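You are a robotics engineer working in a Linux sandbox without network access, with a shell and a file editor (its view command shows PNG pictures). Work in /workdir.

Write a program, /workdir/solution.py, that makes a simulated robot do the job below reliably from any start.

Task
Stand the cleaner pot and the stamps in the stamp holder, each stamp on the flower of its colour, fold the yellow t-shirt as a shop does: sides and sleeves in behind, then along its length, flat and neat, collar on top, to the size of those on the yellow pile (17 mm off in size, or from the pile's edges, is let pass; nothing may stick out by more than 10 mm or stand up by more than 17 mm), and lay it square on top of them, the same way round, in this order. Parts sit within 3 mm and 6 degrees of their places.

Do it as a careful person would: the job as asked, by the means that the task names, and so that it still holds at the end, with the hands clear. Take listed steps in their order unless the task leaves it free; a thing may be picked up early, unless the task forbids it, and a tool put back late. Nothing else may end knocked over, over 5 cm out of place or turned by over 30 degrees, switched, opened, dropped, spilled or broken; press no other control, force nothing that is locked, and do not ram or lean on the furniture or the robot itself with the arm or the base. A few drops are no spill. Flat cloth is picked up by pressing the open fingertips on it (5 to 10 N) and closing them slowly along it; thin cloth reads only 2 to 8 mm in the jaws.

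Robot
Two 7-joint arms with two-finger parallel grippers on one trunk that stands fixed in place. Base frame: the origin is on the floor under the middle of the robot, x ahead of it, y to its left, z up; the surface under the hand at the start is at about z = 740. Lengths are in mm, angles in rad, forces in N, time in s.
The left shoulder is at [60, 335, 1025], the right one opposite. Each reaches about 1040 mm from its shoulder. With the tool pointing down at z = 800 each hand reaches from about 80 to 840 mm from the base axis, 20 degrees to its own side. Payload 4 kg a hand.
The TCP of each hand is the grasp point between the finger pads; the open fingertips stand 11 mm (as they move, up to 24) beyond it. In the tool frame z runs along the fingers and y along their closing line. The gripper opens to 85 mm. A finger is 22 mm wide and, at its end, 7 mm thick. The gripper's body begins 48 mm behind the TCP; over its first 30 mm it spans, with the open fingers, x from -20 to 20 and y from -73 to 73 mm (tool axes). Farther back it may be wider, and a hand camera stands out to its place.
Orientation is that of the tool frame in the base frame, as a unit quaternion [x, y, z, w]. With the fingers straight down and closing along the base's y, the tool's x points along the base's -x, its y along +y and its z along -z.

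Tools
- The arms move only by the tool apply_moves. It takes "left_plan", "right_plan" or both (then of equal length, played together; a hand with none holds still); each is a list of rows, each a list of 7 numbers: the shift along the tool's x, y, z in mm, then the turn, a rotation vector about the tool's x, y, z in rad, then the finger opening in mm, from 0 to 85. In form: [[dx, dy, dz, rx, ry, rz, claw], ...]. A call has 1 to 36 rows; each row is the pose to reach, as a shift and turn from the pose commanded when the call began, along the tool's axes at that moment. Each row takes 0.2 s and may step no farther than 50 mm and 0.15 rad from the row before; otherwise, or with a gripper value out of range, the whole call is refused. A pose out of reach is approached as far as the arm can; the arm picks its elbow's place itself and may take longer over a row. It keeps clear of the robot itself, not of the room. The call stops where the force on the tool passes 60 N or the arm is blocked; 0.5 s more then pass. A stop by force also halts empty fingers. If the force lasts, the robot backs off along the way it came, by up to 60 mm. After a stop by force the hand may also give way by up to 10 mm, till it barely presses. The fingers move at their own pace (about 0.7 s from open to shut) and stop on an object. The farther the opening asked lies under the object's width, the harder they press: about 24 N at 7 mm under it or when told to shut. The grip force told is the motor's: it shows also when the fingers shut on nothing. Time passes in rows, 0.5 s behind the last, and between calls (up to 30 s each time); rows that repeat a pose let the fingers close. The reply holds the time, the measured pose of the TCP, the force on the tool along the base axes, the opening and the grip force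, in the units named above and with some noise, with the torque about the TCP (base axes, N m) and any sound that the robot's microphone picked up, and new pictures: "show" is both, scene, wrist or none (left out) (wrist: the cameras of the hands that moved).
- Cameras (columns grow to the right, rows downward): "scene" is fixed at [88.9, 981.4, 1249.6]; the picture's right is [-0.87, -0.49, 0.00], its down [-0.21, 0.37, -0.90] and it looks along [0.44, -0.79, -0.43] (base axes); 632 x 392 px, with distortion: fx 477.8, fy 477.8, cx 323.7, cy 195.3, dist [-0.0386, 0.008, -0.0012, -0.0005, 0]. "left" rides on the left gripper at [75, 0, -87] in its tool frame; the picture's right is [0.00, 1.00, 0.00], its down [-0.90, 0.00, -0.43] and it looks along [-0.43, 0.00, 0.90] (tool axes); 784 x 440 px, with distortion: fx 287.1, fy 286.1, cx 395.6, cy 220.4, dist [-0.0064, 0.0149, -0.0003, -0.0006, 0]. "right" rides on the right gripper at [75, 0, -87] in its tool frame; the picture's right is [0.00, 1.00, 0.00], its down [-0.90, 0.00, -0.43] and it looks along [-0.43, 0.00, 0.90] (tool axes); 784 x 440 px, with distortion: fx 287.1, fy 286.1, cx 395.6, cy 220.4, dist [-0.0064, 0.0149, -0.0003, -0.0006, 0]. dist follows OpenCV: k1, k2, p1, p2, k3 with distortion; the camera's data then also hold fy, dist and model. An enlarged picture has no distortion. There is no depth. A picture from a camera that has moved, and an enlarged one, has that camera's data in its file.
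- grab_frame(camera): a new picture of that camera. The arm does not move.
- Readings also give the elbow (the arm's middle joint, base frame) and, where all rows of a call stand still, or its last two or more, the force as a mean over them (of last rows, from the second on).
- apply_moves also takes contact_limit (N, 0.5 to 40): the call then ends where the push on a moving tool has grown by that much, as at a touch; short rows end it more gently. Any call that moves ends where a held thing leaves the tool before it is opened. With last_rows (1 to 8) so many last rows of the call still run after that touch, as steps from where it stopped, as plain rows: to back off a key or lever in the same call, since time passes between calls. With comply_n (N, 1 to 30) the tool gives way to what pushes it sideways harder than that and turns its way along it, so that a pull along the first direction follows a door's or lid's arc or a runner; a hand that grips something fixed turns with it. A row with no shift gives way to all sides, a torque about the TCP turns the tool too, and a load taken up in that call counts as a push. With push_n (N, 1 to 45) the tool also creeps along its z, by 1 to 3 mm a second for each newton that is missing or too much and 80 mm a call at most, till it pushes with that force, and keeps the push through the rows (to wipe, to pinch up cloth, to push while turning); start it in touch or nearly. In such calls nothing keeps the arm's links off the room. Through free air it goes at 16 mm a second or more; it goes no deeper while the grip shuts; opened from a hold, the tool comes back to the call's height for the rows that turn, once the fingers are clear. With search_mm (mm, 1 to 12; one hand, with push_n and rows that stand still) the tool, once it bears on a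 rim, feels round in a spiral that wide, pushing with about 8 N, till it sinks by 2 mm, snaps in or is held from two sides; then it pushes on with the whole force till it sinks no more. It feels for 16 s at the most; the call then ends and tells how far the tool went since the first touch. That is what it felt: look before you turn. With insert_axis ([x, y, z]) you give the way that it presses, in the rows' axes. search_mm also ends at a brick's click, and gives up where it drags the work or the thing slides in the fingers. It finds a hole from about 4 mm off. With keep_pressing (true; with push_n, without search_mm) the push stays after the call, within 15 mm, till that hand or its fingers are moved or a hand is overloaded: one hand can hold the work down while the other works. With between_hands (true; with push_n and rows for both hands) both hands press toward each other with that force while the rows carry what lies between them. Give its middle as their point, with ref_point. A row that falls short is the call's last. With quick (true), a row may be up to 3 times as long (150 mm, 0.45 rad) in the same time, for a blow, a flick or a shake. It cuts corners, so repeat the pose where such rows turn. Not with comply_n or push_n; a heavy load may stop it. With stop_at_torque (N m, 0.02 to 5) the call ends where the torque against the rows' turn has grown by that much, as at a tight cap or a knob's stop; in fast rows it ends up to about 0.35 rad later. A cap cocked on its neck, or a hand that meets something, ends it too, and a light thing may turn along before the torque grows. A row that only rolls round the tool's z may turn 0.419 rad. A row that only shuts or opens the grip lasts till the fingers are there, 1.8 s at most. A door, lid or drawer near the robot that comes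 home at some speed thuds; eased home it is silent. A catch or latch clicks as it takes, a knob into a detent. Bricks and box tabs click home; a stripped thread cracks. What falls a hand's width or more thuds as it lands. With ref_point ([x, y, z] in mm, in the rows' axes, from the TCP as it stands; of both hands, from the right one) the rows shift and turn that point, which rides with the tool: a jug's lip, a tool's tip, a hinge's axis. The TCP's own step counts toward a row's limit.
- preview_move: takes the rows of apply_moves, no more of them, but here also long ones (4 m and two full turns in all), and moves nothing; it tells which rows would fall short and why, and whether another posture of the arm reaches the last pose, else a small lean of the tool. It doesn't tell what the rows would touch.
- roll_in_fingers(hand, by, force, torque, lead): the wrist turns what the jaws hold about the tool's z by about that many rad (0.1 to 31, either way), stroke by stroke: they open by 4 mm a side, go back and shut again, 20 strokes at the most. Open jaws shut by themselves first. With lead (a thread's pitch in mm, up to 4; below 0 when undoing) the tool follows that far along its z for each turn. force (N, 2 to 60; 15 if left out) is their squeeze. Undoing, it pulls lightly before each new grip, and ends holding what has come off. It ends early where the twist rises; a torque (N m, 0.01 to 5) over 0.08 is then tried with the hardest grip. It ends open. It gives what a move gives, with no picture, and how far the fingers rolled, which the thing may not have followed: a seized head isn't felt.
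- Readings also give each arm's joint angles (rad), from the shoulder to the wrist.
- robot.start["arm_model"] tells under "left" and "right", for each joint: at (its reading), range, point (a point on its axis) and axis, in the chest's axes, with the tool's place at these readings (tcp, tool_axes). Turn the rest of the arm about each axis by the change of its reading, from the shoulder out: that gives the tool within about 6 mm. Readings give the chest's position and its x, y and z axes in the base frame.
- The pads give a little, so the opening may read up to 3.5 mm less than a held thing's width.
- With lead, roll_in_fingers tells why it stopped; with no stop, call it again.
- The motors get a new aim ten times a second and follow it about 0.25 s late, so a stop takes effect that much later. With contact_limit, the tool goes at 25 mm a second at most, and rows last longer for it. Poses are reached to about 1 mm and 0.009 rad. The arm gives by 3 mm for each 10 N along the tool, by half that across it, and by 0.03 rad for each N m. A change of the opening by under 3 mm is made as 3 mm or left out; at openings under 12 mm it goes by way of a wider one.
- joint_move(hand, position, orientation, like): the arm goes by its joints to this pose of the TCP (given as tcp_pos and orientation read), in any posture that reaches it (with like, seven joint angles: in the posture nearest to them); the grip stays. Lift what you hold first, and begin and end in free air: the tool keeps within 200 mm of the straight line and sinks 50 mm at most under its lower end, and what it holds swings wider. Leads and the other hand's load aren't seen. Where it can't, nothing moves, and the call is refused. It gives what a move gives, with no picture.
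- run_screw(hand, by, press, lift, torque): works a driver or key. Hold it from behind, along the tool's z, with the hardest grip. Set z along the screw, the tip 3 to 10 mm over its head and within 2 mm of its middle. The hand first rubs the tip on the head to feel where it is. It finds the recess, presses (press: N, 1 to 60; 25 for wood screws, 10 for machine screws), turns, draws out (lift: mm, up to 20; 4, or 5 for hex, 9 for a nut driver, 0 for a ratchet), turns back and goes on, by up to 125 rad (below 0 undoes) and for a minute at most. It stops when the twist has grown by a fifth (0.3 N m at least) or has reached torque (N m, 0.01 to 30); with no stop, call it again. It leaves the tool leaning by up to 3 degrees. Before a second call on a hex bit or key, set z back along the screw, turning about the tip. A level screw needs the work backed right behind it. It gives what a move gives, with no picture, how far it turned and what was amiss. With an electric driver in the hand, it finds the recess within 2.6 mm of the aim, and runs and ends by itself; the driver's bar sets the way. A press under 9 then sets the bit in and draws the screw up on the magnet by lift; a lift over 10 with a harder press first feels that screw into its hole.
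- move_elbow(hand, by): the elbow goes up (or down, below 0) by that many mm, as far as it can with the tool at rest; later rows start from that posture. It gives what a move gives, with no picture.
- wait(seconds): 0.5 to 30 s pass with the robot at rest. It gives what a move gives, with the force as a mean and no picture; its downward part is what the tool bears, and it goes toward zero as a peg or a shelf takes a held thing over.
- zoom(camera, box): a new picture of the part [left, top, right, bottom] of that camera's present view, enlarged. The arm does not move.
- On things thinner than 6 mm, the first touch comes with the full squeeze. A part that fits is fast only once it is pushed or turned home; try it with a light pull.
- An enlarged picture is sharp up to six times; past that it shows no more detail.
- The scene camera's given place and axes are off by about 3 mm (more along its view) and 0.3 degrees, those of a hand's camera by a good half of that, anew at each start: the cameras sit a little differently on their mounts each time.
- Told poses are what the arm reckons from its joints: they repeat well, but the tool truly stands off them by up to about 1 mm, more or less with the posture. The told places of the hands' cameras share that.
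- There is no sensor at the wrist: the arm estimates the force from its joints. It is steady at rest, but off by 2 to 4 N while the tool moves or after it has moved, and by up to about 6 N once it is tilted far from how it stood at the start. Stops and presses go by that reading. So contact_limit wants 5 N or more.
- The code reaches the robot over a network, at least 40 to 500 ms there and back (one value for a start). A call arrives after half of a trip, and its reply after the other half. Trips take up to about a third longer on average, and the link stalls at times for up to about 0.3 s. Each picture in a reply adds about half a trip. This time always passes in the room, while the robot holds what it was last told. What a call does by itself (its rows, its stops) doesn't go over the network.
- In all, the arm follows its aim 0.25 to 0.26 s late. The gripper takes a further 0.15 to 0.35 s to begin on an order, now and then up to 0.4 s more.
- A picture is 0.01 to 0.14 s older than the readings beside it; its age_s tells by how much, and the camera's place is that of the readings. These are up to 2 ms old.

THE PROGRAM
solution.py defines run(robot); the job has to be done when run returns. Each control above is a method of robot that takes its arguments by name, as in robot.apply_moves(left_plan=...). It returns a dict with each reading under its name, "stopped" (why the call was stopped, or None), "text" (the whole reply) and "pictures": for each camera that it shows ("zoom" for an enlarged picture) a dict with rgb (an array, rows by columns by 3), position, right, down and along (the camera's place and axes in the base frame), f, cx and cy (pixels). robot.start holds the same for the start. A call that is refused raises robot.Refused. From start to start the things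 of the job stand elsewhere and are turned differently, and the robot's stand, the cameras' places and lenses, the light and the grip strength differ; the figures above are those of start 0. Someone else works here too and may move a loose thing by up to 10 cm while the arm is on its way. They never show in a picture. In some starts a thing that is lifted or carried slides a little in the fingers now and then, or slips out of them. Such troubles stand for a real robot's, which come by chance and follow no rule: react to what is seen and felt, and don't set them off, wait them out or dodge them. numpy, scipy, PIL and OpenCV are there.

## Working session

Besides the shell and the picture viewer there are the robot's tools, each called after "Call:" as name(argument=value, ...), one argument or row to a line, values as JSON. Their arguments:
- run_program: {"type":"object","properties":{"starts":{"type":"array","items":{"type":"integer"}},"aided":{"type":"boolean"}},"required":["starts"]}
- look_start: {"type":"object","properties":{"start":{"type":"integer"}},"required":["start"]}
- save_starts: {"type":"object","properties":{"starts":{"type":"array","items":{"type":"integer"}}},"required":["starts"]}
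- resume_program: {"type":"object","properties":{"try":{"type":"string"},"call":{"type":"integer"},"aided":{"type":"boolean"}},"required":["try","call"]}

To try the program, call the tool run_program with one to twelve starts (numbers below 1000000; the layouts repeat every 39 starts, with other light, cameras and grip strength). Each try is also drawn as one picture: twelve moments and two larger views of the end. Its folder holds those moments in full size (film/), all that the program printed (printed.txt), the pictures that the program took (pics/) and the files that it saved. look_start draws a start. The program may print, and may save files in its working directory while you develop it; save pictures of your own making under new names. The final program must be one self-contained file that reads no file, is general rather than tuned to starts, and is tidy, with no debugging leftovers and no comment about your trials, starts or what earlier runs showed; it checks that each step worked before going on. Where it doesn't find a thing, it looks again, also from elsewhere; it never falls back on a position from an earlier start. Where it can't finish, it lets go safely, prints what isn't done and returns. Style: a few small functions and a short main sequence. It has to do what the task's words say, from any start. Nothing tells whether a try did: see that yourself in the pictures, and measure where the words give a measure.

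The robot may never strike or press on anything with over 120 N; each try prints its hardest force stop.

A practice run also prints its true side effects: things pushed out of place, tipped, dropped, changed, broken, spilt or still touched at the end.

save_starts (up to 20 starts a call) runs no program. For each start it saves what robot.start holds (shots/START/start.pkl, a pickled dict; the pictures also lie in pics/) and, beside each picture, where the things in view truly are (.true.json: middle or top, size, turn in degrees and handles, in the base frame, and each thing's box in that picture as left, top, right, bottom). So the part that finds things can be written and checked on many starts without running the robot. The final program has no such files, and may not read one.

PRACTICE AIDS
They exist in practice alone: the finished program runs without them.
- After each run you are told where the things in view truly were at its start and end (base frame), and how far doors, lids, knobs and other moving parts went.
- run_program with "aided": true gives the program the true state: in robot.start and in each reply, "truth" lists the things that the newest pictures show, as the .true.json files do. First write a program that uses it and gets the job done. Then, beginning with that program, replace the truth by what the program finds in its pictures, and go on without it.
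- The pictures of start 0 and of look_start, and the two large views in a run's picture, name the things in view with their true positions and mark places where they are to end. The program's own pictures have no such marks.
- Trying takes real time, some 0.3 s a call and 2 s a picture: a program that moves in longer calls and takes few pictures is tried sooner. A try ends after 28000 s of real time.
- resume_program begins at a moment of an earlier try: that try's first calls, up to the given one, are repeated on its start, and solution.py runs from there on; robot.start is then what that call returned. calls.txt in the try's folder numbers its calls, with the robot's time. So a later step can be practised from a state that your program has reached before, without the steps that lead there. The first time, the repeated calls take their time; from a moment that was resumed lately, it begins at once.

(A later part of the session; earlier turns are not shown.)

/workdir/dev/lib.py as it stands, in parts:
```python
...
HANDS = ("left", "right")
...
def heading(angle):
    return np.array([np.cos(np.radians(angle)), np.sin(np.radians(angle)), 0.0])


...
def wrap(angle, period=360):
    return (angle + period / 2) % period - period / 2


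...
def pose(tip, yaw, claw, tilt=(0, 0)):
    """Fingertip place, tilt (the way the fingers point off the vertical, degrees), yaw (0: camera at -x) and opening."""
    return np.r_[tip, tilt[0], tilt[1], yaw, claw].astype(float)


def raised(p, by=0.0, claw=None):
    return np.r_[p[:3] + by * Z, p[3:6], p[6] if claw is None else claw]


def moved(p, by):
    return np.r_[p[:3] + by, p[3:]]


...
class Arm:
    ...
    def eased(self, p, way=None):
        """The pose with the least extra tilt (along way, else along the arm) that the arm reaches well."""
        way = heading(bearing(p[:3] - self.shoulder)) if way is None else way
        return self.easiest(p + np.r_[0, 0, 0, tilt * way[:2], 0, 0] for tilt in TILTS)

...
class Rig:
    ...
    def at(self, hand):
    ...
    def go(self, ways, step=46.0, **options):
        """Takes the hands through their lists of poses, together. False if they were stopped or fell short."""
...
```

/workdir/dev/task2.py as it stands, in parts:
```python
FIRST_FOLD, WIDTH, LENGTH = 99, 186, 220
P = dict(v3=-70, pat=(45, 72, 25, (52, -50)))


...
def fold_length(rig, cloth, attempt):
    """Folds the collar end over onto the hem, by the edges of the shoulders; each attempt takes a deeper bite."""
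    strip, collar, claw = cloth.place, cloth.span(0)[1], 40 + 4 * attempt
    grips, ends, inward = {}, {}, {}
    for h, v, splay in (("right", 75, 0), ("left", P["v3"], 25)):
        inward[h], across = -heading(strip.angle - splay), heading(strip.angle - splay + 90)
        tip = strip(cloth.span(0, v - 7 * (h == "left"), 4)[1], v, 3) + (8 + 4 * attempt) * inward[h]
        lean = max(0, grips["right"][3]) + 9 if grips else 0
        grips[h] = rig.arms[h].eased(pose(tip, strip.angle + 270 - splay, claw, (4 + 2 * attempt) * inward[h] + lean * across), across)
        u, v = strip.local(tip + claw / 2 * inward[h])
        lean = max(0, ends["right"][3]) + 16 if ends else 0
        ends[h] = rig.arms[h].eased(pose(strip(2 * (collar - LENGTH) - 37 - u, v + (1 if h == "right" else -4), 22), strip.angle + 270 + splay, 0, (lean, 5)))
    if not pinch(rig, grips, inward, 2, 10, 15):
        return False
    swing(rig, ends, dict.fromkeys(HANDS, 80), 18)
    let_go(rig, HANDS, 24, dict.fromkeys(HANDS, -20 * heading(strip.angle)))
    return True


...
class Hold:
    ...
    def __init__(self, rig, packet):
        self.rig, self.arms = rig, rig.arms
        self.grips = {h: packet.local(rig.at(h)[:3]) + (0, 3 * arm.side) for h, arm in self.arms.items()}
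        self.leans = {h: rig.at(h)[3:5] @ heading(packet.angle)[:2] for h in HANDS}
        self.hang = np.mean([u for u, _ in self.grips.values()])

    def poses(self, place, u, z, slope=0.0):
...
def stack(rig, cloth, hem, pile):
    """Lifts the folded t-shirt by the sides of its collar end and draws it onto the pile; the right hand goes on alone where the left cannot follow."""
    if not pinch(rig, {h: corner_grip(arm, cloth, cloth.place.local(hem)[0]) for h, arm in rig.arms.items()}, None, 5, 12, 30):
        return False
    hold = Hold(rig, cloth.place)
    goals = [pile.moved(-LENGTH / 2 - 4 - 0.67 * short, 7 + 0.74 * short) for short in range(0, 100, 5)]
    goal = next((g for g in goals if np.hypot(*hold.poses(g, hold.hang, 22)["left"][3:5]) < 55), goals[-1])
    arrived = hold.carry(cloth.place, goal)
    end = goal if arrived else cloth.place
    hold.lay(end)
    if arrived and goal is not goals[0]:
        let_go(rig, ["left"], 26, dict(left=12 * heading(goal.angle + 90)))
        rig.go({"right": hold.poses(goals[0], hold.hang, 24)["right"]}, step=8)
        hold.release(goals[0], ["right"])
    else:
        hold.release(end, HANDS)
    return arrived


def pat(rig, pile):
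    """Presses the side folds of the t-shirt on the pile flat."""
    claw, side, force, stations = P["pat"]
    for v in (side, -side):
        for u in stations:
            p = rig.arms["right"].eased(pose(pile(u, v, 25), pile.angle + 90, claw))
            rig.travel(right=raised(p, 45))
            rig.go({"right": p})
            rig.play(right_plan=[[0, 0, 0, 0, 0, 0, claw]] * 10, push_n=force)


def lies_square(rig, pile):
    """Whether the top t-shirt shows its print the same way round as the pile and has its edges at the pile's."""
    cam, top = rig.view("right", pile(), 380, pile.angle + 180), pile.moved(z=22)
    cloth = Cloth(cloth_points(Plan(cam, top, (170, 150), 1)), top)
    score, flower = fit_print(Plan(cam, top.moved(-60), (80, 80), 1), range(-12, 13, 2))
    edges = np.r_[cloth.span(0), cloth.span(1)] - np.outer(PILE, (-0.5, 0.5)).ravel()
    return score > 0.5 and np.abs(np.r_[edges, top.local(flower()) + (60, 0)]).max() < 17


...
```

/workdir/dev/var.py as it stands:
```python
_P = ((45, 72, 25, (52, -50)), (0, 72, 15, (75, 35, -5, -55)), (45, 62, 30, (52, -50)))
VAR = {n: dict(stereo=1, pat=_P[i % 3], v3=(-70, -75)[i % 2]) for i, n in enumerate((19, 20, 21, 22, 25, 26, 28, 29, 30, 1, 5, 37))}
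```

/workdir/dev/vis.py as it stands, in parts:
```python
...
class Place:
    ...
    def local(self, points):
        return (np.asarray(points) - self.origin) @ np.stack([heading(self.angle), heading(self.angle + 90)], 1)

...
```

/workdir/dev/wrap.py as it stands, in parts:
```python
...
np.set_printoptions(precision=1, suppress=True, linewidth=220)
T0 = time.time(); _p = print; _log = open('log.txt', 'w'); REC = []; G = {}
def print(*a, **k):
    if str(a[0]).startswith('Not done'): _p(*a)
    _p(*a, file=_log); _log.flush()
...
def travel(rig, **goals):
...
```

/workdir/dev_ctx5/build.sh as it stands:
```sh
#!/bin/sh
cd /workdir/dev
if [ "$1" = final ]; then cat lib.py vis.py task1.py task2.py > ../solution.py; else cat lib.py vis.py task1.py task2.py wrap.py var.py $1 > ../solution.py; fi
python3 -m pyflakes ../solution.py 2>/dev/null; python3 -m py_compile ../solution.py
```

```bash
cd /workdir && python3 dev/reg.py 022 023; cat dev/lg.py; cat dev/top.py | head -30
```

```text
start leanL leanR slideL slideR rearL rearR frontL frontR rearv frontv neck wr wf
[[ 276    3    5   -2    3 -109 -104  101  110   -5   -1  112   -2  188  171]
 [ 277    2    7   -2    4 -100  -98  103  115    1    8  114    0  198  177]
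 [ 279    3    6   -1    4 -114 -109   96  105    5   11  106    8  179  176]
 [ 281   13   23   -1    5 -102  -90  104  113   -4   14  109    6  190  160]
 [ 282   14   28   -1    7  -98  -85  113  108   -6   -2  104  -10  189  163]
 [ 283    6   12   -1    5  -96 -106  101  102    3    4  110   -3  188  171]
 [ 284    3    6   -1    3  -98 -106  106   99   -1   -3  112   -4  188  186]
 [ 287    6   12   -2    4 -109 -104  100  105   -3    1  108   -8  190  167]
 [ 289    4    6   -3    2 -100 -104  110  109  -10   -6  116  -12  190  171]
 [ 290    3    5   -1    4 -101  -99  108  108   -4   -4  117   -7  195  163]
 [ 291    7   30    0    6 -107  -77  102  127  -11   19   90    7  184  141]
 [ 278   16   32   -2   12 -108  -80   84  111   -9   26  106   17  188  175]
 [ 292    2   19   -1    6 -104  -98   91  112    0   11  104    0  186  168]
 [ 293    3   23   -1    4 -106  -96   99  120  -13   12  117    3  189  172]
 [ 294    3    5   -2    2 -113 -108   93   93   -1    7  102   -2  189  178]
 [ 295    4   12   -2    3 -112 -100   85  108  -11   15  101    9  188  176]
 [ 298    7   16    0    7 -107  -98  103  108  -11   -3  108  -12  190  167]
 [ 299    0    0   -2    0 -111 -105   94   98   -6    0  106   -1  196  193]
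 [ 301    2   21   -1    4 -106 -101   90  110   -5   12  107    5  187  187]
 [ 302    6   11   -2    4 -111 -104   97  104   -6   -6  110   -4  191  173]
 [ 303    0   19   -2    5 -110  -99   95  108  -11    9  109    2  187  180]
 [ 310   11   33    0   10 -111  -84   93  122  -17   22   97   10  195  144]
 [ 313   15   22   -2    6 -109 -103   95  104   -7    8  103    6  188  184]]
rear skew [0.91, -0.66] 7.1 | rear skew [0.76, -3.65] 6.4 | rear skew [2.87, -9.72] 7.4 | rear skew [0.62, 1.82, -9.16] 6.3 | 
front skew [1.03, 0.39] 7.0 | front skew [0.67, -0.01] 8.0 | front skew [2.24, -3.65] 9.0 | front skew [0.92, 0.69, -2.82] 6.9 | 
v front-rear [1.23, 0.64] 7.5 | v front-rear [0.93, -1.85] 7.5 | v front-rear [3.14, -7.03] 9.3 | v front-rear [1.0, 1.45, -6.13] 7.0 | 
[ 291.2    5.8   15.3   -1.4    4.8 -106.2  -98.2   98.4  108.6   -5.7    6.7  107.3    0.3  189.3  171.4]
"""lg.py RUN pattern [starts]: compact log lines"""
import sys,glob,re
for d in sorted(glob.glob(f'/workdir/runs/{sys.argv[1]}_*')):
    s=d.split('start')[1]
    if sys.argv[3:] and s not in sys.argv[3:]: continue
    L=open(d+'/log.txt').read().split('\n'); print('==',s,L[0].replace("'",''))
    for l in L[1:]:
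        if re.search(sys.argv[2],l):
            l=re.sub(r'\[\d+s \d+r (#\d+)\]',r'\1',l); l=re.sub(r' elb\[[^\]]*\]','',l); l=re.sub(r'(\d)\.0\b',r'\1',l); l=re.sub(r'\s+',' ',l).replace('[ ','[').replace(', ',',').replace('->','')
            print(l[:250])
"""top.py RUN [tag]: ortho views of the finished pile with the pile's true box and the let-pass band"""
exec(open('/workdir/dev/tv.py').read())
items=[]; last={}
for d,r in recs(sys.argv[1]+'_*'):
    if r['tag'].endswith(sys.argv[2] if len(sys.argv)>2 else 'fold_shirt') and 'dist' in r['cam']: last[d]=r
for d,r in last.items():
    F=[t for t in r['truth'] or [] if t['name'].startswith('folded')]
    if not F: continue
    t=max(F,key=lambda t:t['centre'][2]); place=Place((*t['centre'][:2],797),t['yaw']+90); g=.6
    im=(np.clip(Plan(r['cam'],place,(150,130),g).rgb[::-1,::-1],0,1)*255).astype(np.uint8).copy(); c=np.array(im.shape[1::-1])/2
    cv2.rectangle(im,tuple((c-np.array((94.5,114.5))/g).astype(int)),tuple((c+np.array((94.5,114.5))/g).astype(int)),(255,0,0),1)
    y=r['T'].get('yellow'); items.append((d.split('start')[1]+f" top {y and y['top_z']}",im))
sheet(items,6,260,300)
```

```bash
cd /workdir && python3 - <<'E'
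import re
p='dev/task2.py'; s=open(p).read()
s=s.replace('P = dict(v3=-70, pat=(45, 72, 25, (52, -50)))\n','')
s=s.replace('("left", P["v3"], 25)','("left", -75, 25)')
old=s[s.index('def pat(rig, pile):'):s.index('def lies_square')]
new='''def pat(rig, pile):
    """Presses the side folds of the t-shirt on the pile flat with the shut fingers."""
    spots = [rig.arms["right"].eased(pose(pile(u, v, 10), pile.angle + 180, 0)) for v in (58, -64) for u in (70, 30, -10, -55)]
    rig.travel(right=raised(spots[0], 65))
    for p in spots:
        rig.go({"right": [raised(p, 65), raised(p, 28)]})
        rig.go({"right": p}, contact_limit=12)
        rig.go({"right": raised(p, 65)})


'''
s=s.replace(old,new)
old=s[s.index('        self.grips = {h: packet.local'):s.index('        self.hang = np.mean')]
new='''        self.leans = {h: rig.at(h)[3:5] @ heading(packet.angle)[:2] for h in HANDS}
        self.grips = {h: packet.local(rig.at(h)[:3]) + (4 - 0.7 * self.leans[h], 3 * arm.side) for h, arm in self.arms.items()}
'''
s=s.replace(old,new)
s=s.replace("pile.moved(-LENGTH / 2 - 4 - 0.67 * short, 7 + 0.74 * short)","pile.moved(-LENGTH / 2 - 4 - 0.67 * short, 3 + 0.74 * short)")
open(p,'w').write(s)
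p='dev/wrap.py'; s=open(p).read()
s=s.replace("REC = []; G = {}","REC = []; G = {}; P = {}")
open(p,'w').write(s)
open('dev/var.py','w').write("VAR = {n: dict(stereo=1) for n in range(39)}\n")
E
sh dev/build.sh && python3 dev/mock.py 32 2>&1 | tail -3; python3 -c "
for l in (32,33,34,35,36,38,5,37,18,8,9,23): print(l+39*8, end=',')"
```

```text
Done.
32 (576, 1) [ 471. -427.] t 333 {'lay_on_pile/stack/carry/play.left.roll': 4}
344,345,346,347,348,350,317,349,330,320,321,335,
```

Call:
run_program(
  starts=[344,345,346,347,348,350,317,349,330,320,321,335],
  aided=true,
)

```text
start 344: the program ran to its end; ended at 446 s after 250 calls; force stops 0; side effects: none; picture: runs/024_start344/film.png
truly, at the start (base frame, mm): red fabric stamp middle [413.0, 539.0, 764.0], turned -47.0 degrees; blue fabric stamp middle [415.0, 200.0, 764.0], turned -135.0 degrees; green fabric stamp middle [477.0, 320.0, 764.0], turned -46.0 degrees; purple fabric stamp middle [565.0, 554.0, 764.0], turned -4.0 degrees; pink fabric stamp middle [408.0, 313.0, 764.0], turned -49.0 degrees; orange fabric stamp middle [363.0, 383.0, 764.0], turned -133.0 degrees; cleaner pot middle [804.0, -182.0, 769.0], turned 26.0 degrees; yellow t-shirt middle [576.0, 1.0, 742.0], its own corners (two of the hem, then the upper outer ends) [[321.0, 129.0, 742.0], [373.0, -200.0, 742.0], [729.0, -230.0, 743.0], [650.0, 268.0, 743.0]], the middle of its top edge [776.0, 33.0, 742.0], 100% lying open; stamp holder middle [621.0, 400.0, 751.0], turned -90.0 degrees; leaflet middle [861.0, 448.0, 873.0], turned -84.0 degrees
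truly, at the end (base frame, mm): red fabric stamp middle [553.0, 457.0, 777.0], turned -89.0 degrees; blue fabric stamp middle [553.0, 400.0, 777.0], turned -89.0 degrees; green fabric stamp middle [554.0, 342.0, 777.0], turned -90.0 degrees; purple fabric stamp middle [619.0, 457.0, 777.0], turned -90.0 degrees; pink fabric stamp middle [619.0, 400.0, 777.0], turned -90.0 degrees; orange fabric stamp middle [620.0, 342.0, 777.0], turned -90.0 degrees; cleaner pot middle [681.0, 401.0, 782.0], turned 151.0 degrees; yellow t-shirt middle [459.0, -424.0, 793.0], its own corners (two of the hem, then the upper outer ends) [[535.0, -396.0, 790.0], [529.0, -465.0, 793.0], [484.0, -383.0, 791.0], [499.0, -463.0, 798.0]], the middle of its top edge [579.0, -421.0, 783.0], 29% lying open; folded yellow t-shirt middle [471.0, -427.0, 771.0], turned -90.0 degrees; folded yellow t-shirt middle [470.0, -437.0, 750.0], turned -93.0 degrees; stamp holder middle [619.0, 400.0, 751.0], turned -90.0 degrees

start 345: the program ran to its end; ended at 449 s after 246 calls; force stops 0; side effects: none; picture: runs/024_start345/film.png
truly, at the start (base frame, mm): red fabric stamp middle [472.0, 506.0, 764.0], turned -71.0 degrees; blue fabric stamp middle [503.0, 222.0, 764.0], turned -122.0 degrees; green fabric stamp middle [429.0, 397.0, 764.0], turned -68.0 degrees; purple fabric stamp middle [537.0, 441.0, 764.0], turned -118.0 degrees; pink fabric stamp middle [397.0, 234.0, 764.0], turned 34.0 degrees; orange fabric stamp middle [541.0, 285.0, 764.0], turned -80.0 degrees; cleaner pot middle [780.0, -434.0, 769.0], turned -128.0 degrees; yellow t-shirt middle [626.0, -49.0, 742.0], its own corners (two of the hem, then the upper outer ends) [[371.0, 79.0,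 742.0], [423.0, -250.0, 742.0], [779.0, -281.0, 743.0], [700.0, 218.0, 743.0]], the middle of its top edge [826.0, -17.0, 742.0], 100% lying open; stamp holder middle [671.0, 350.0, 751.0], turned -90.0 degrees; leaflet middle [904.0, 327.0, 873.0], turned -89.0 degrees
truly, at the end (base frame, mm): red fabric stamp middle [606.0, 408.0, 777.0], turned -90.0 degrees; blue fabric stamp middle [607.0, 349.0, 777.0], turned -90.0 degrees; green fabric stamp middle [606.0, 292.0, 777.0], turned -90.0 degrees; purple fabric stamp middle [672.0, 407.0, 777.0], turned -90.0 degrees; pink fabric stamp middle [672.0, 350.0, 777.0], turned 90.0 degrees; orange fabric stamp middle [672.0, 292.0, 777.0], turned -90.0 degrees; cleaner pot middle [734.0, 350.0, 782.0], turned -40.0 degrees; yellow t-shirt middle [561.0, -481.0, 792.0], its own corners (two of the hem, then the upper outer ends) [[615.0, -408.0, 791.0], [654.0, -471.0, 788.0], [561.0, -424.0, 790.0], [622.0, -495.0, 795.0]], the middle of its top edge [662.0, -424.0, 783.0], 29% lying open; folded yellow t-shirt middle [574.0, -480.0, 771.0], turned -60.0 degrees; folded yellow t-shirt middle [576.0, -491.0, 750.0], turned -63.0 degrees; stamp holder middle [671.0, 350.0, 751.0], turned -90.0 degrees

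start 346: the program ran to its end; ended at 477 s after 246 calls; force stops 0; side effects: none; picture: runs/024_start346/film.png
truly, at the start (base frame, mm): red fabric stamp middle [330.0, 434.0, 764.0], turned -86.0 degrees; blue fabric stamp middle [376.0, 99.0, 764.0], turned -106.0 degrees; green fabric stamp middle [323.0, 360.0, 764.0], turned -38.0 degrees; purple fabric stamp middle [417.0, 427.0, 764.0], turned -97.0 degrees; pink fabric stamp middle [391.0, 184.0, 764.0], turned 145.0 degrees; orange fabric stamp middle [404.0, 310.0, 764.0], turned -108.0 degrees; cleaner pot middle [750.0, -382.0, 769.0], turned 77.0 degrees; yellow t-shirt middle [526.0, -99.0, 742.0], its own corners (two of the hem, then the upper outer ends) [[271.0, 29.0, 742.0], [323.0, -300.0, 742.0], [679.0, -330.0, 743.0], [600.0, 168.0, 743.0]], the middle of its top edge [726.0, -67.0, 742.0], 100% lying open; stamp holder middle [571.0, 300.0, 751.0], turned -90.0 degrees; folded yellow t-shirt middle [479.0, -421.0, 771.0], turned -99.0 degrees; folded yellow t-shirt middle [476.0, -435.0, 750.0], turned -101.0 degrees; leaflet middle [879.0, 289.0, 873.0], turned -87.0 degrees
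truly, at the end (base frame, mm): red fabric stamp middle [505.0, 358.0, 777.0], turned -90.0 degrees; blue fabric stamp middle [506.0, 301.0, 777.0], turned -90.0 degrees; green fabric stamp middle [505.0, 242.0, 777.0], turned -91.0 degrees; purple fabric stamp middle [572.0, 358.0, 777.0], turned -90.0 degrees; pink fabric stamp middle [571.0, 300.0, 777.0], turned 90.0 degrees; orange fabric stamp middle [571.0, 242.0, 777.0], turned -90.0 degrees; cleaner pot middle [633.0, 300.0, 782.0], turned 156.0 degrees; yellow t-shirt middle [466.0, -417.0, 792.0], its own corners (two of the hem, then the upper outer ends) [[557.0, -396.0, 787.0], [537.0, -483.0, 789.0], [498.0, -383.0, 790.0], [506.0, -473.0, 795.0]], the middle of its top edge [583.0, -435.0, 783.0], 30% lying open; folded yellow t-shirt middle [480.0, -421.0, 771.0], turned -99.0 degrees; folded yellow t-shirt middle [476.0, -435.0, 750.0], turned -101.0 degrees; stamp holder middle [571.0, 300.0, 751.0], turned -90.0 degrees

start 347: the program ran to its end; ended at 644 s after 339 calls; force stops 0; side effects: none; picture: runs/024_start347/film.png
truly, at the start (base frame, mm): red fabric stamp middle [410.0, 354.0, 764.0], turned -103.0 degrees; blue fabric stamp middle [418.0, 78.0, 764.0], turned -108.0 degrees; green fabric stamp middle [523.0, 180.0, 764.0], turned -25.0 degrees; purple fabric stamp middle [484.0, 320.0, 764.0], turned -63.0 degrees; pink fabric stamp middle [422.0, 177.0, 764.0], turned -81.0 degrees; orange fabric stamp middle [527.0, 241.0, 764.0], turned -99.0 degrees; cleaner pot middle [881.0, -429.0, 769.0], turned 101.0 degrees; yellow t-shirt middle [626.0, -149.0, 742.0], its own corners (two of the hem, then the upper outer ends) [[371.0, -21.0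, 742.0], [423.0, -350.0, 742.0], [779.0, -381.0, 743.0], [700.0, 118.0, 743.0]], the middle of its top edge [826.0, -117.0, 742.0], 100% lying open; stamp holder middle [671.0, 250.0, 751.0], turned -90.0 degrees
truly, at the end (base frame, mm): red fabric stamp middle [605.0, 307.0, 777.0], turned -90.0 degrees; blue fabric stamp middle [605.0, 251.0, 777.0], turned -90.0 degrees; green fabric stamp middle [604.0, 193.0, 777.0], turned -90.0 degrees; purple fabric stamp middle [670.0, 309.0, 777.0], turned -90.0 degrees; pink fabric stamp middle [670.0, 250.0, 777.0], turned 90.0 degrees; orange fabric stamp middle [671.0, 193.0, 777.0], turned -90.0 degrees; cleaner pot middle [732.0, 251.0, 782.0], turned -178.0 degrees; yellow t-shirt middle [550.0, -601.0, 792.0], its own corners (two of the hem, then the upper outer ends) [[607.0, -545.0, 787.0], [643.0, -610.0, 787.0], [553.0, -552.0, 790.0], [615.0, -620.0, 795.0]], the middle of its top edge [663.0, -549.0, 783.0], 29% lying open; folded yellow t-shirt middle [560.0, -592.0, 771.0], turned -64.0 degrees; folded yellow t-shirt middle [562.0, -603.0, 750.0], turned -67.0 degrees

start 348: the program ran to its end; ended at 442 s after 246 calls; force stops 0; side effects: none; picture: runs/024_start348/film.png
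truly, at the start (base frame, mm): red fabric stamp middle [416.0, 332.0, 764.0], turned -47.0 degrees; blue fabric stamp middle [537.0, 160.0, 764.0], turned -86.0 degrees; green fabric stamp middle [416.0, 247.0, 764.0], turned -82.0 degrees; purple fabric stamp middle [603.0, 400.0, 764.0], turned 38.0 degrees; pink fabric stamp middle [478.0, 73.0, 764.0], turned -102.0 degrees; orange fabric stamp middle [461.0, 185.0, 764.0], turned -96.0 degrees; cleaner pot middle [879.0, -426.0, 769.0], turned -69.0 degrees; yellow t-shirt middle [626.0, -149.0, 742.0], its own corners (two of the hem, then the upper outer ends) [[371.0, -21.0, 742.0], [423.0, -350.0, 742.0], [779.0, -381.0, 743.0], [700.0, 118.0, 743.0]], the middle of its top edge [826.0, -117.0, 742.0], 100% lying open; stamp holder middle [671.0, 250.0, 751.0], turned -90.0 degrees; folded yellow t-shirt middle [598.0, -516.0, 771.0], turned -92.0 degrees; folded yellow t-shirt middle [596.0, -527.0, 750.0], turned -95.0 degrees
truly, at the end (base frame, mm): red fabric stamp middle [606.0, 309.0, 777.0], turned -90.0 degrees; blue fabric stamp middle [606.0, 251.0, 777.0], turned -90.0 degrees; green fabric stamp middle [605.0, 191.0, 777.0], turned -90.0 degrees; purple fabric stamp middle [672.0, 308.0, 777.0], turned 90.0 degrees; pink fabric stamp middle [671.0, 250.0, 777.0], turned -90.0 degrees; orange fabric stamp middle [671.0, 192.0, 777.0], turned -90.0 degrees; cleaner pot middle [733.0, 250.0, 782.0], turned -1.0 degrees; yellow t-shirt middle [591.0, -514.0, 793.0], its own corners (two of the hem, then the upper outer ends) [[671.0, -482.0, 787.0], [669.0, -558.0, 790.0], [580.0, -485.0, 789.0], [646.0, -563.0, 795.0]], the middle of its top edge [713.0, -521.0, 783.0], 28% lying open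; folded yellow t-shirt middle [598.0, -516.0, 771.0], turned -92.0 degrees; folded yellow t-shirt middle [596.0, -527.0, 750.0], turned -95.0 degrees

start 350: the program ran to its end; ended at 486 s after 279 calls; force stops 0; side effects: none; picture: runs/024_start350/film.png
truly, at the start (base frame, mm): red fabric stamp middle [372.0, 547.0, 764.0], turned -79.0 degrees; blue fabric stamp middle [378.0, 247.0, 764.0], turned -80.0 degrees; green fabric stamp middle [343.0, 460.0, 764.0], turned -78.0 degrees; purple fabric stamp middle [438.0, 598.0, 764.0], turned 98.0 degrees; pink fabric stamp middle [449.0, 356.0, 764.0], turned -47.0 degrees; orange fabric stamp middle [475.0, 518.0, 764.0], turned -124.0 degrees; cleaner pot middle [657.0, -293.0, 769.0], turned -144.0 degrees; yellow t-shirt middle [576.0, 51.0, 742.0], its own corners (two of the hem, then the upper outer ends) [[321.0, 179.0, 742.0], [373.0, -150.0, 742.0], [729.0, -180.0, 743.0], [650.0, 318.0, 743.0]], the middle of its top edge [776.0, 83.0, 742.0], 100% lying open; stamp holder middle [621.0, 450.0, 751.0], turned -90.0 degrees; leaflet middle [849.0, 472.0, 873.0], turned -90.0 degrees
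truly, at the end (base frame, mm): red fabric stamp middle [555.0, 508.0, 777.0], turned -90.0 degrees; blue fabric stamp middle [555.0, 450.0, 777.0], turned -90.0 degrees; green fabric stamp middle [555.0, 392.0, 777.0], turned -90.0 degrees; purple fabric stamp middle [622.0, 508.0, 777.0], turned 90.0 degrees; pink fabric stamp middle [621.0, 450.0, 777.0], turned -90.0 degrees; orange fabric stamp middle [621.0, 392.0, 777.0], turned -90.0 degrees; cleaner pot middle [684.0, 451.0, 782.0], turned -97.0 degrees; yellow t-shirt middle [463.0, -373.0, 793.0], its own corners (two of the hem, then the upper outer ends) [[551.0, -347.0, 787.0], [549.0, -416.0, 789.0], [455.0, -344.0, 788.0], [511.0, -419.0, 796.0]], the middle of its top edge [580.0, -381.0, 783.0], 29% lying open; folded yellow t-shirt middle [479.0, -368.0, 771.0], turned -92.0 degrees; folded yellow t-shirt middle [478.0, -378.0, 750.0], turned -95.0 degrees; stamp holder middle [621.0, 450.0, 751.0], turned -90.0 degrees

start 317: the program ran to its end; ended at 434 s after 229 calls; force stops 0; side effects: none; picture: runs/024_start317/film.png
truly, at the start (base frame, mm): red fabric stamp middle [333.0, 562.0, 764.0], turned -87.0 degrees; blue fabric stamp middle [400.0, 339.0, 764.0], turned -100.0 degrees; green fabric stamp middle [307.0, 460.0, 764.0], turned -136.0 degrees; purple fabric stamp middle [502.0, 587.0, 764.0], turned -67.0 degrees; pink fabric stamp middle [317.0, 256.0, 764.0], turned -105.0 degrees; orange fabric stamp middle [371.0, 403.0, 764.0], turned -89.0 degrees; cleaner pot middle [621.0, -222.0, 769.0], turned -86.0 degrees; yellow t-shirt middle [526.0, 51.0, 742.0], its own corners (two of the hem, then the upper outer ends) [[271.0, 179.0,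 742.0], [323.0, -150.0, 742.0], [679.0, -180.0, 743.0], [600.0, 318.0, 743.0]], the middle of its top edge [726.0, 83.0, 742.0], 100% lying open; stamp holder middle [571.0, 450.0, 751.0], turned -90.0 degrees; leaflet middle [824.0, 478.0, 873.0], turned -98.0 degrees; folded yellow t-shirt middle [414.0, -280.0, 771.0], turned -85.0 degrees; folded yellow t-shirt middle [416.0, -285.0, 750.0], turned -88.0 degrees
truly, at the end (base frame, mm): red fabric stamp middle [505.0, 509.0, 777.0], turned -90.0 degrees; blue fabric stamp middle [506.0, 450.0, 777.0], turned -91.0 degrees; green fabric stamp middle [505.0, 391.0, 777.0], turned -90.0 degrees; purple fabric stamp middle [572.0, 508.0, 777.0], turned -90.0 degrees; pink fabric stamp middle [571.0, 449.0, 777.0], turned -90.0 degrees; orange fabric stamp middle [572.0, 391.0, 777.0], turned -90.0 degrees; cleaner pot middle [633.0, 450.0, 782.0], turned -42.0 degrees; yellow t-shirt middle [398.0, -291.0, 792.0], its own corners (two of the hem, then the upper outer ends) [[469.0, -255.0, 784.0], [474.0, -323.0, 786.0], [408.0, -253.0, 793.0], [453.0, -332.0, 797.0]], the middle of its top edge [478.0, -276.0, 783.0], 27% lying open; stamp holder middle [571.0, 450.0, 751.0], turned -90.0 degrees; folded yellow t-shirt middle [414.0, -280.0, 771.0], turned -85.0 degrees; folded yellow t-shirt middle [416.0, -285.0, 750.0], turned -88.0 degrees

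start 349: the program ran to its end; ended at 779 s after 380 calls; force stops 0; side effects: none; picture: runs/024_start349/film.png
truly, at the start (base frame, mm): red fabric stamp middle [567.0, 612.0, 764.0], turned -59.0 degrees; blue fabric stamp middle [664.0, 323.0, 764.0], turned 13.0 degrees; green fabric stamp middle [566.0, 370.0, 764.0], turned -42.0 degrees; purple fabric stamp middle [579.0, 530.0, 764.0], turned -88.0 degrees; pink fabric stamp middle [511.0, 304.0, 764.0], turned -92.0 degrees; orange fabric stamp middle [478.0, 408.0, 764.0], turned -127.0 degrees; cleaner pot middle [828.0, -214.0, 769.0], turned 90.0 degrees; yellow t-shirt middle [676.0, 51.0, 742.0], its own corners (two of the hem, then the upper outer ends) [[421.0, 179.0, 742.0], [473.0, -150.0, 742.0], [829.0, -181.0, 743.0], [750.0, 318.0, 743.0]], the middle of its top edge [876.0, 83.0, 742.0], 100% lying open; folded yellow t-shirt middle [564.0, -310.0, 771.0], turned -92.0 degrees; folded yellow t-shirt middle [563.0, -321.0, 750.0], turned -95.0 degrees; stamp holder middle [721.0, 450.0, 751.0], turned -90.0 degrees
truly, at the end (base frame, mm): red fabric stamp middle [652.0, 508.0, 777.0], turned -90.0 degrees; blue fabric stamp middle [653.0, 450.0, 777.0], turned 91.0 degrees; green fabric stamp middle [653.0, 391.0, 777.0], turned -90.0 degrees; purple fabric stamp middle [719.0, 508.0, 777.0], turned -90.0 degrees; pink fabric stamp middle [718.0, 450.0, 777.0], turned -90.0 degrees; orange fabric stamp middle [720.0, 392.0, 777.0], turned -90.0 degrees; cleaner pot middle [780.0, 450.0, 782.0], turned 135.0 degrees; yellow t-shirt middle [544.0, -316.0, 793.0], its own corners (two of the hem, then the upper outer ends) [[625.0, -291.0, 789.0],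 [622.0, -367.0, 786.0], [531.0, -289.0, 794.0], [589.0, -362.0, 796.0]], the middle of its top edge [656.0, -311.0, 783.0], 29% lying open; folded yellow t-shirt middle [564.0, -310.0, 771.0], turned -92.0 degrees; folded yellow t-shirt middle [563.0, -321.0, 750.0], turned -95.0 degrees; stamp holder middle [718.0, 449.0, 751.0], turned -90.0 degrees

start 330: the program ran to its end; ended at 561 s after 277 calls; force stops 0; side effects: none; picture: runs/024_start330/film.png
truly, at the start (base frame, mm): red fabric stamp middle [503.0, 541.0, 764.0], turned -95.0 degrees; blue fabric stamp middle [629.0, 238.0, 764.0], turned 128.0 degrees; green fabric stamp middle [538.0, 335.0, 764.0], turned -84.0 degrees; purple fabric stamp middle [582.0, 519.0, 764.0], turned -68.0 degrees; pink fabric stamp middle [475.0, 227.0, 764.0], turned -52.0 degrees; orange fabric stamp middle [524.0, 400.0, 764.0], turned 150.0 degrees; cleaner pot middle [912.0, -284.0, 769.0], turned 169.0 degrees; yellow t-shirt middle [676.0, 1.0, 742.0], its own corners (two of the hem, then the upper outer ends) [[421.0, 129.0, 742.0], [473.0, -200.0, 742.0], [829.0, -230.0, 743.0], [750.0, 268.0, 743.0]], the middle of its top edge [876.0, 33.0, 742.0], 100% lying open; folded yellow t-shirt middle [591.0, -323.0, 771.0], turned -75.0 degrees; stamp holder middle [721.0, 400.0, 751.0], turned -90.0 degrees; folded yellow t-shirt middle [593.0, -325.0, 750.0], turned -78.0 degrees
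truly, at the end (base frame, mm): red fabric stamp middle [655.0, 458.0, 777.0], turned -90.0 degrees; blue fabric stamp middle [655.0, 399.0, 777.0], turned 90.0 degrees; green fabric stamp middle [655.0, 341.0, 777.0], turned -90.0 degrees; purple fabric stamp middle [721.0, 458.0, 777.0], turned -90.0 degrees; pink fabric stamp middle [721.0, 399.0, 777.0], turned -89.0 degrees; orange fabric stamp middle [721.0, 342.0, 777.0], turned 90.0 degrees; cleaner pot middle [783.0, 400.0, 782.0], turned -64.0 degrees; yellow t-shirt middle [579.0, -338.0, 792.0], its own corners (two of the hem, then the upper outer ends) [[664.0, -282.0, 787.0], [672.0, -365.0, 793.0], [596.0, -312.0, 787.0], [621.0, -374.0, 794.0]], the middle of its top edge [685.0, -310.0, 783.0], 29% lying open; folded yellow t-shirt middle [591.0, -323.0, 771.0], turned -75.0 degrees; folded yellow t-shirt middle [593.0, -325.0, 750.0], turned -78.0 degrees; stamp holder middle [721.0, 400.0, 751.0], turned -90.0 degrees
Not done: lay it on the pile (the t-shirt does not lie square on the pile)

start 320: the program ran to its end; ended at 514 s after 246 calls; force stops 0; side effects: none; picture: runs/024_start320/film.png
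truly, at the start (base frame, mm): red fabric stamp middle [444.0, 577.0, 764.0], turned -95.0 degrees; blue fabric stamp middle [391.0, 245.0, 764.0], turned -133.0 degrees; green fabric stamp middle [346.0, 413.0, 764.0], turned -51.0 degrees; purple fabric stamp middle [433.0, 495.0, 764.0], turned -89.0 degrees; pink fabric stamp middle [393.0, 314.0, 764.0], turned -69.0 degrees; orange fabric stamp middle [326.0, 301.0, 764.0], turned -8.0 degrees; cleaner pot middle [791.0, -247.0, 769.0], turned -76.0 degrees; yellow t-shirt middle [526.0, 1.0, 742.0], its own corners (two of the hem, then the upper outer ends) [[271.0, 129.0, 742.0], [323.0, -200.0, 742.0], [679.0, -230.0, 743.0], [600.0, 268.0, 743.0]], the middle of its top edge [726.0, 33.0, 742.0], 100% lying open; stamp holder middle [571.0, 400.0, 751.0], turned -90.0 degrees; leaflet middle [839.0, 390.0, 873.0], turned -89.0 degrees; folded yellow t-shirt middle [415.0, -313.0, 771.0], turned -89.0 degrees; folded yellow t-shirt middle [414.0, -321.0, 750.0], turned -92.0 degrees
truly, at the end (base frame, mm): red fabric stamp middle [506.0, 459.0, 777.0], turned -90.0 degrees; blue fabric stamp middle [506.0, 401.0, 777.0], turned -90.0 degrees; green fabric stamp middle [506.0, 342.0, 777.0], turned -90.0 degrees; purple fabric stamp middle [572.0, 459.0, 777.0], turned -90.0 degrees; pink fabric stamp middle [571.0, 400.0, 777.0], turned -90.0 degrees; orange fabric stamp middle [571.0, 341.0, 777.0], turned -90.0 degrees; cleaner pot middle [634.0, 401.0, 782.0], turned 21.0 degrees; yellow t-shirt middle [396.0, -312.0, 793.0], its own corners (two of the hem, then the upper outer ends) [[476.0, -286.0, 788.0], [472.0, -354.0, 785.0], [410.0, -274.0, 790.0], [442.0, -357.0, 795.0]], the middle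 of its top edge [511.0, -313.0, 783.0], 29% lying open; stamp holder middle [571.0, 400.0, 751.0], turned -90.0 degrees; folded yellow t-shirt middle [415.0, -313.0, 771.0], turned -89.0 degrees; folded yellow t-shirt middle [414.0, -321.0, 750.0], turned -92.0 degrees

start 321: the program ran to its end; ended at 430 s after 229 calls; force stops 0; side effects: none; picture: runs/024_start321/film.png
truly, at the start (base frame, mm): red fabric stamp middle [433.0, 594.0, 764.0], turned -115.0 degrees; blue fabric stamp middle [475.0, 264.0, 764.0], turned -114.0 degrees; green fabric stamp middle [403.0, 470.0, 764.0], turned -24.0 degrees; purple fabric stamp middle [491.0, 566.0, 764.0], turned -96.0 degrees; pink fabric stamp middle [384.0, 315.0, 764.0], turned -96.0 degrees; orange fabric stamp middle [414.0, 384.0, 764.0], turned -4.0 degrees; cleaner pot middle [656.0, -252.0, 769.0], turned 79.0 degrees; yellow t-shirt middle [569.0, 41.0, 742.0], its own corners (two of the hem, then the upper outer ends) [[314.0, 168.0, 742.0], [367.0, -160.0, 742.0], [723.0, -190.0, 743.0], [642.0, 308.0, 743.0]], the middle of its top edge [769.0, 73.0, 742.0], 100% lying open; stamp holder middle [621.0, 450.0, 751.0], turned -90.0 degrees; folded yellow t-shirt middle [455.0, -300.0, 771.0], turned -90.0 degrees; folded yellow t-shirt middle [454.0, -309.0, 750.0], turned -92.0 degrees
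truly, at the end (base frame, mm): red fabric stamp middle [555.0, 508.0, 777.0], turned -90.0 degrees; blue fabric stamp middle [556.0, 451.0, 777.0], turned -90.0 degrees; green fabric stamp middle [555.0, 393.0, 777.0], turned -90.0 degrees; purple fabric stamp middle [622.0, 507.0, 777.0], turned -90.0 degrees; pink fabric stamp middle [622.0, 450.0, 777.0], turned -90.0 degrees; orange fabric stamp middle [621.0, 392.0, 777.0], turned -90.0 degrees; cleaner pot middle [685.0, 451.0, 782.0], turned 124.0 degrees; yellow t-shirt middle [440.0, -304.0, 793.0], its own corners (two of the hem, then the upper outer ends) [[516.0, -272.0, 783.0], [515.0, -355.0, 786.0], [461.0, -259.0, 793.0], [497.0, -344.0, 798.0]], the middle of its top edge [534.0, -298.0, 783.0], 28% lying open; stamp holder middle [621.0, 450.0, 751.0], turned -90.0 degrees; folded yellow t-shirt middle [455.0, -300.0, 771.0], turned -90.0 degrees; folded yellow t-shirt middle [454.0, -309.0, 750.0], turned -92.0 degrees

start 335: the program ran to its end; ended at 464 s after 261 calls; force stops 0; side effects: none; picture: runs/024_start335/film.png
truly, at the start (base frame, mm): red fabric stamp middle [536.0, 365.0, 764.0], turned -83.0 degrees; blue fabric stamp middle [565.0, 86.0, 764.0], turned -121.0 degrees; green fabric stamp middle [600.0, 184.0, 764.0], turned -78.0 degrees; purple fabric stamp middle [540.0, 253.0, 764.0], turned -110.0 degrees; pink fabric stamp middle [502.0, 136.0, 764.0], turned -56.0 degrees; orange fabric stamp middle [621.0, 302.0, 764.0], turned -112.0 degrees; cleaner pot middle [769.0, -400.0, 769.0], turned -130.0 degrees; yellow t-shirt middle [726.0, -149.0, 742.0], its own corners (two of the hem, then the upper outer ends) [[471.0, -21.0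, 742.0], [523.0, -350.0, 742.0], [879.0, -381.0, 743.0], [800.0, 118.0, 743.0]], the middle of its top edge [926.0, -118.0, 742.0], 100% lying open; stamp holder middle [771.0, 250.0, 751.0], turned -90.0 degrees; folded yellow t-shirt middle [656.0, -569.0, 771.0], turned -75.0 degrees
truly, at the end (base frame, mm): red fabric stamp middle [704.0, 307.0, 777.0], turned -90.0 degrees; blue fabric stamp middle [703.0, 250.0, 777.0], turned -90.0 degrees; green fabric stamp middle [704.0, 193.0, 777.0], turned -90.0 degrees; purple fabric stamp middle [769.0, 308.0, 777.0], turned -89.0 degrees; pink fabric stamp middle [771.0, 250.0, 777.0], turned -90.0 degrees; orange fabric stamp middle [770.0, 192.0, 777.0], turned -90.0 degrees; cleaner pot middle [831.0, 251.0, 782.0], turned -65.0 degrees; yellow t-shirt middle [639.0, -585.0, 792.0], its own corners (two of the hem, then the upper outer ends) [[705.0, -525.0, 786.0], [732.0, -609.0, 788.0], [632.0, -558.0, 790.0], [697.0, -620.0, 794.0]], the middle of its top edge [746.0, -546.0, 783.0], 29% lying open; folded yellow t-shirt middle [663.0, -568.0, 771.0], turned -76.0 degrees; folded yellow t-shirt middle [661.0, -570.0, 750.0], turned -78.0 degrees
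```

```bash
cd /workdir && python3 dev/lg.py 024 'patted|first|!!|lies_square|lay_again|rescue' | cut -c1-170; python3 dev/top.py 024 lies_square; python3 dev/reg.py 024 | head -14
```

```text
== 317 layout 5 {stereo: 1}
first [101.8 -70.9 87.2 77.5 -112.9 77.4 -106.7 -112.3] hem [56.6 16.3 54.5 -51.8] neck [60.2 -7.2] 822
patted [104.7 -71.2 91.2 77.1 -116. 76.7 -109.7 -112. ] hem [57.6 16.2 55.5 -51.9] neck [64.4 -5.6] 811
stereo patted 811
#225 lies_square  True 
== 320 layout 8 {stereo: 1}
first [87. -90.3 95. 81.5 -101.5 99.4 -121.4 -97. ] hem [61.9 22.6 55.6 -45.2] neck [95. -4.5] 820
patted [92. -89.5 97.2 87.5 -102.5 99.4 -122.3 -96. ] hem [61.9 22.6 55.6 -45.2] neck [96. -5.6] 814
stereo patted 814
#242 lies_square  True 
== 321 layout 9 {stereo: 1}
first [106.5 -67.6 92.3 90.7 -116.9 80.3 -97.2 -106. ] hem [62.1 25.2 59.7 -56.8] neck [76.6 -3. ] 818
patted [103.5 -69.5 92.3 91.7 -115.9 80.3 -99.2 -107. ] hem [62.1 25.2 59.7 -57.8] neck [79.7 -1.1] 817
stereo patted 817
#225 lies_square  True 
== 330 layout 18 {stereo: 1}
first [76.8 -109.4 90.4 76. -102.4 92.8 -115. -103.3] hem [81. 21.5 65.8 -60.5] neck [91. -12.6] 823
patted [82.1 -108.8 92.9 77.4 -104.3 93.4 -115.7 -102.1] hem [81. 21.5 65.8 -60.5] neck [93.5 -11.2] 813
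stereo patted 813
#276 lies_square  False 
== 335 layout 23 {stereo: 1}
first [102.2 -84. 79.8 77.4 -122.5 72. -110.9 -112.4] hem [58.2 27.5 61.3 -59.8] neck [90.6 -4.7] 822
patted [103.4 -83.3 83.2 78.5 -124.2 73.5 -111.9 -112.1] hem [58.2 27.5 61. -60.7] neck [91.8 -4. ] 814
stereo patted 814
#257 lies_square  True 
== 344 layout 32 {stereo: 1}
 !! #200 apply_moves lay_on_pile/stack/stack stopped in row 20 (right hand): the held thing left the tool; the commanded pose is now the measured one [] [199.1,113.2,1358
first [116.3 -79.6 98.3 91.7 -108.8 92.3 -95. -91.9] hem [68.1 25.2 61.9 -42.7] neck [109.7 0.5] 817
patted [116.3 -80.6 98.3 93.7 -110.7 93.4 -95.9 -89.9] hem [68.1 26.2 60.9 -42.7] neck [111.7 0.5] 815
stereo patted 815
#246 lies_square  True 
== 345 layout 33 {stereo: 1}
first [100.9 -80.6 90.4 90.2 -110.3 100. -106.3 -97.3] hem [70.6 37.9 72.4 -36.7] neck [102.1 -0.8] 815
patted [101.7 -81.1 96. 88. -111.1 100.5 -107.2 -96.7] hem [71.5 37.4 72.4 -36.7] neck [103.5 -0.5] 809
stereo patted 809
#242 lies_square  True 
== 346 layout 34 {stereo: 1}
first [101.5 97.2 -102.5 100.3 -115.1 -95.1 99.8 -90.4] hem [76.8 35.6 70.7 -53.5] neck [107.6 1. ] 815
patted [102.5 97.3 -102.5 100.3 -116.1 -95.2 99.1 -92.5] hem [76.8 35.6 70.7 -53.5] neck [108.6 1.1] 813
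stereo patted 813
#242 lies_square  True 
== 347 layout 35 {stereo: 1}
 !! #76 apply_moves advance/insert stopped in row 4 (left hand): the held thing left the tool; the commanded pose is now the measured one [] [313,355.9,1359.9] [129.7,-46
#122 rescue  P(574,500.6,740,0) 
first [103.2 -90.8 98.3 86.8 -103.8 88.8 -106.1 -100.8] hem [64.7 18.6 67.7 -57. ] neck [111.9 -9.9] 821
patted [105. -91.7 100.6 86.8 -103.8 88.8 -107.5 -101.3] hem [64.7 18.6 67.3 -55.6] neck [112.8 -10.4] 815
stereo patted 815
#335 lies_square  True 
== 348 layout 36 {stereo: 1}
first [127.9 -56.9 101.4 84.7 -102.7 92.1 -101.5 -94.9] hem [72.3 31.2 72.7 -44.8] neck [113. -6.1] 818
patted [127.9 -58.9 102.4 84.7 -103.7 92.1 -101.5 -94.9] hem [72.3 31.2 71.7 -44.8] neck [115. -7.1] 814
stereo patted 814
#242 lies_square  True 
== 349 layout 37 {stereo: 1}
first [104.2 -61.8 88.6 88. -109.4 86.5 -102. -111.4] hem [61.8 17.5 59.1 -57.6] neck [88.1 2. ] 818
patted [106.2 -62.7 91.5 89. -109.4 86.5 -105. -110.4] hem [61.8 18.5 60.1 -57.5] neck [93.1 -1. ] 816
stereo patted 816
#376 lies_square  True 
== 350 layout 38 {stereo: 1}
#38 rescue  None 
first [98.9 81.6 -106.2 87.1 -110.9 -103. 90. -94.5] hem [74. 19.2 73.2 -49.8] neck [101.6 -13.3] 820
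patted [100.9 82.7 -107.2 87. -111.9 -102.1 90. -96.5] hem [74. 19.2 73.2 -49.8] neck [103.6 -14.3] 812
stereo patted 812
#275 lies_square  True 
start leanL leanR slideL slideR rearL rearR frontL frontR rearv frontv neck wr wf
[[ 317   18   28   -1    4 -113 -107   87  102  -17    3   60   -7  190  148]
 [ 320   13   23   -1    4 -102 -121   95   87    1   -4   95   -4  196  172]
 [ 321   16   28   -1    4 -117  -97   92  106  -13   12   77   -3  186  158]
 [ 330    6   33   -1    6 -102 -115   90   77   -5  -17   91  -13  196  185]
 [ 335    0   21   -1    7 -122 -111   80  102  -20   -3   91   -5  184  161]
 [ 344    7    7   -1    2 -109  -95   98  116    0    6  110    0  184  171]
 [ 345    8   10   -2    3 -110 -106   90  101    1    5  102   -1  197  171]
 [ 346    3    6   -2    2 -102 -115  102  100    3    3  108    1  195  188]
 [ 347    0    0   -1    2 -104 -106   98  103   -6   -2  112  -10  190  178]
 [ 348    0    0   -2    1 -103 -102  101  128   -1   14  113   -6  187  142]
 [ 349   13   29    0    7 -109 -102   89  104  -12   13   88    2  198  150]
 [ 350   10   13   -1    5 -106 -111   99   90   -8   -6  102  -13  190  176]]
rear skew [-0.03, 1.24] 11.4 | rear skew [0.07, -0.25] 11.3 | rear skew [0.27, -0.44] 11.4 | rear skew [-0.35, 1.91, -5.93] 11.3 | 
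```

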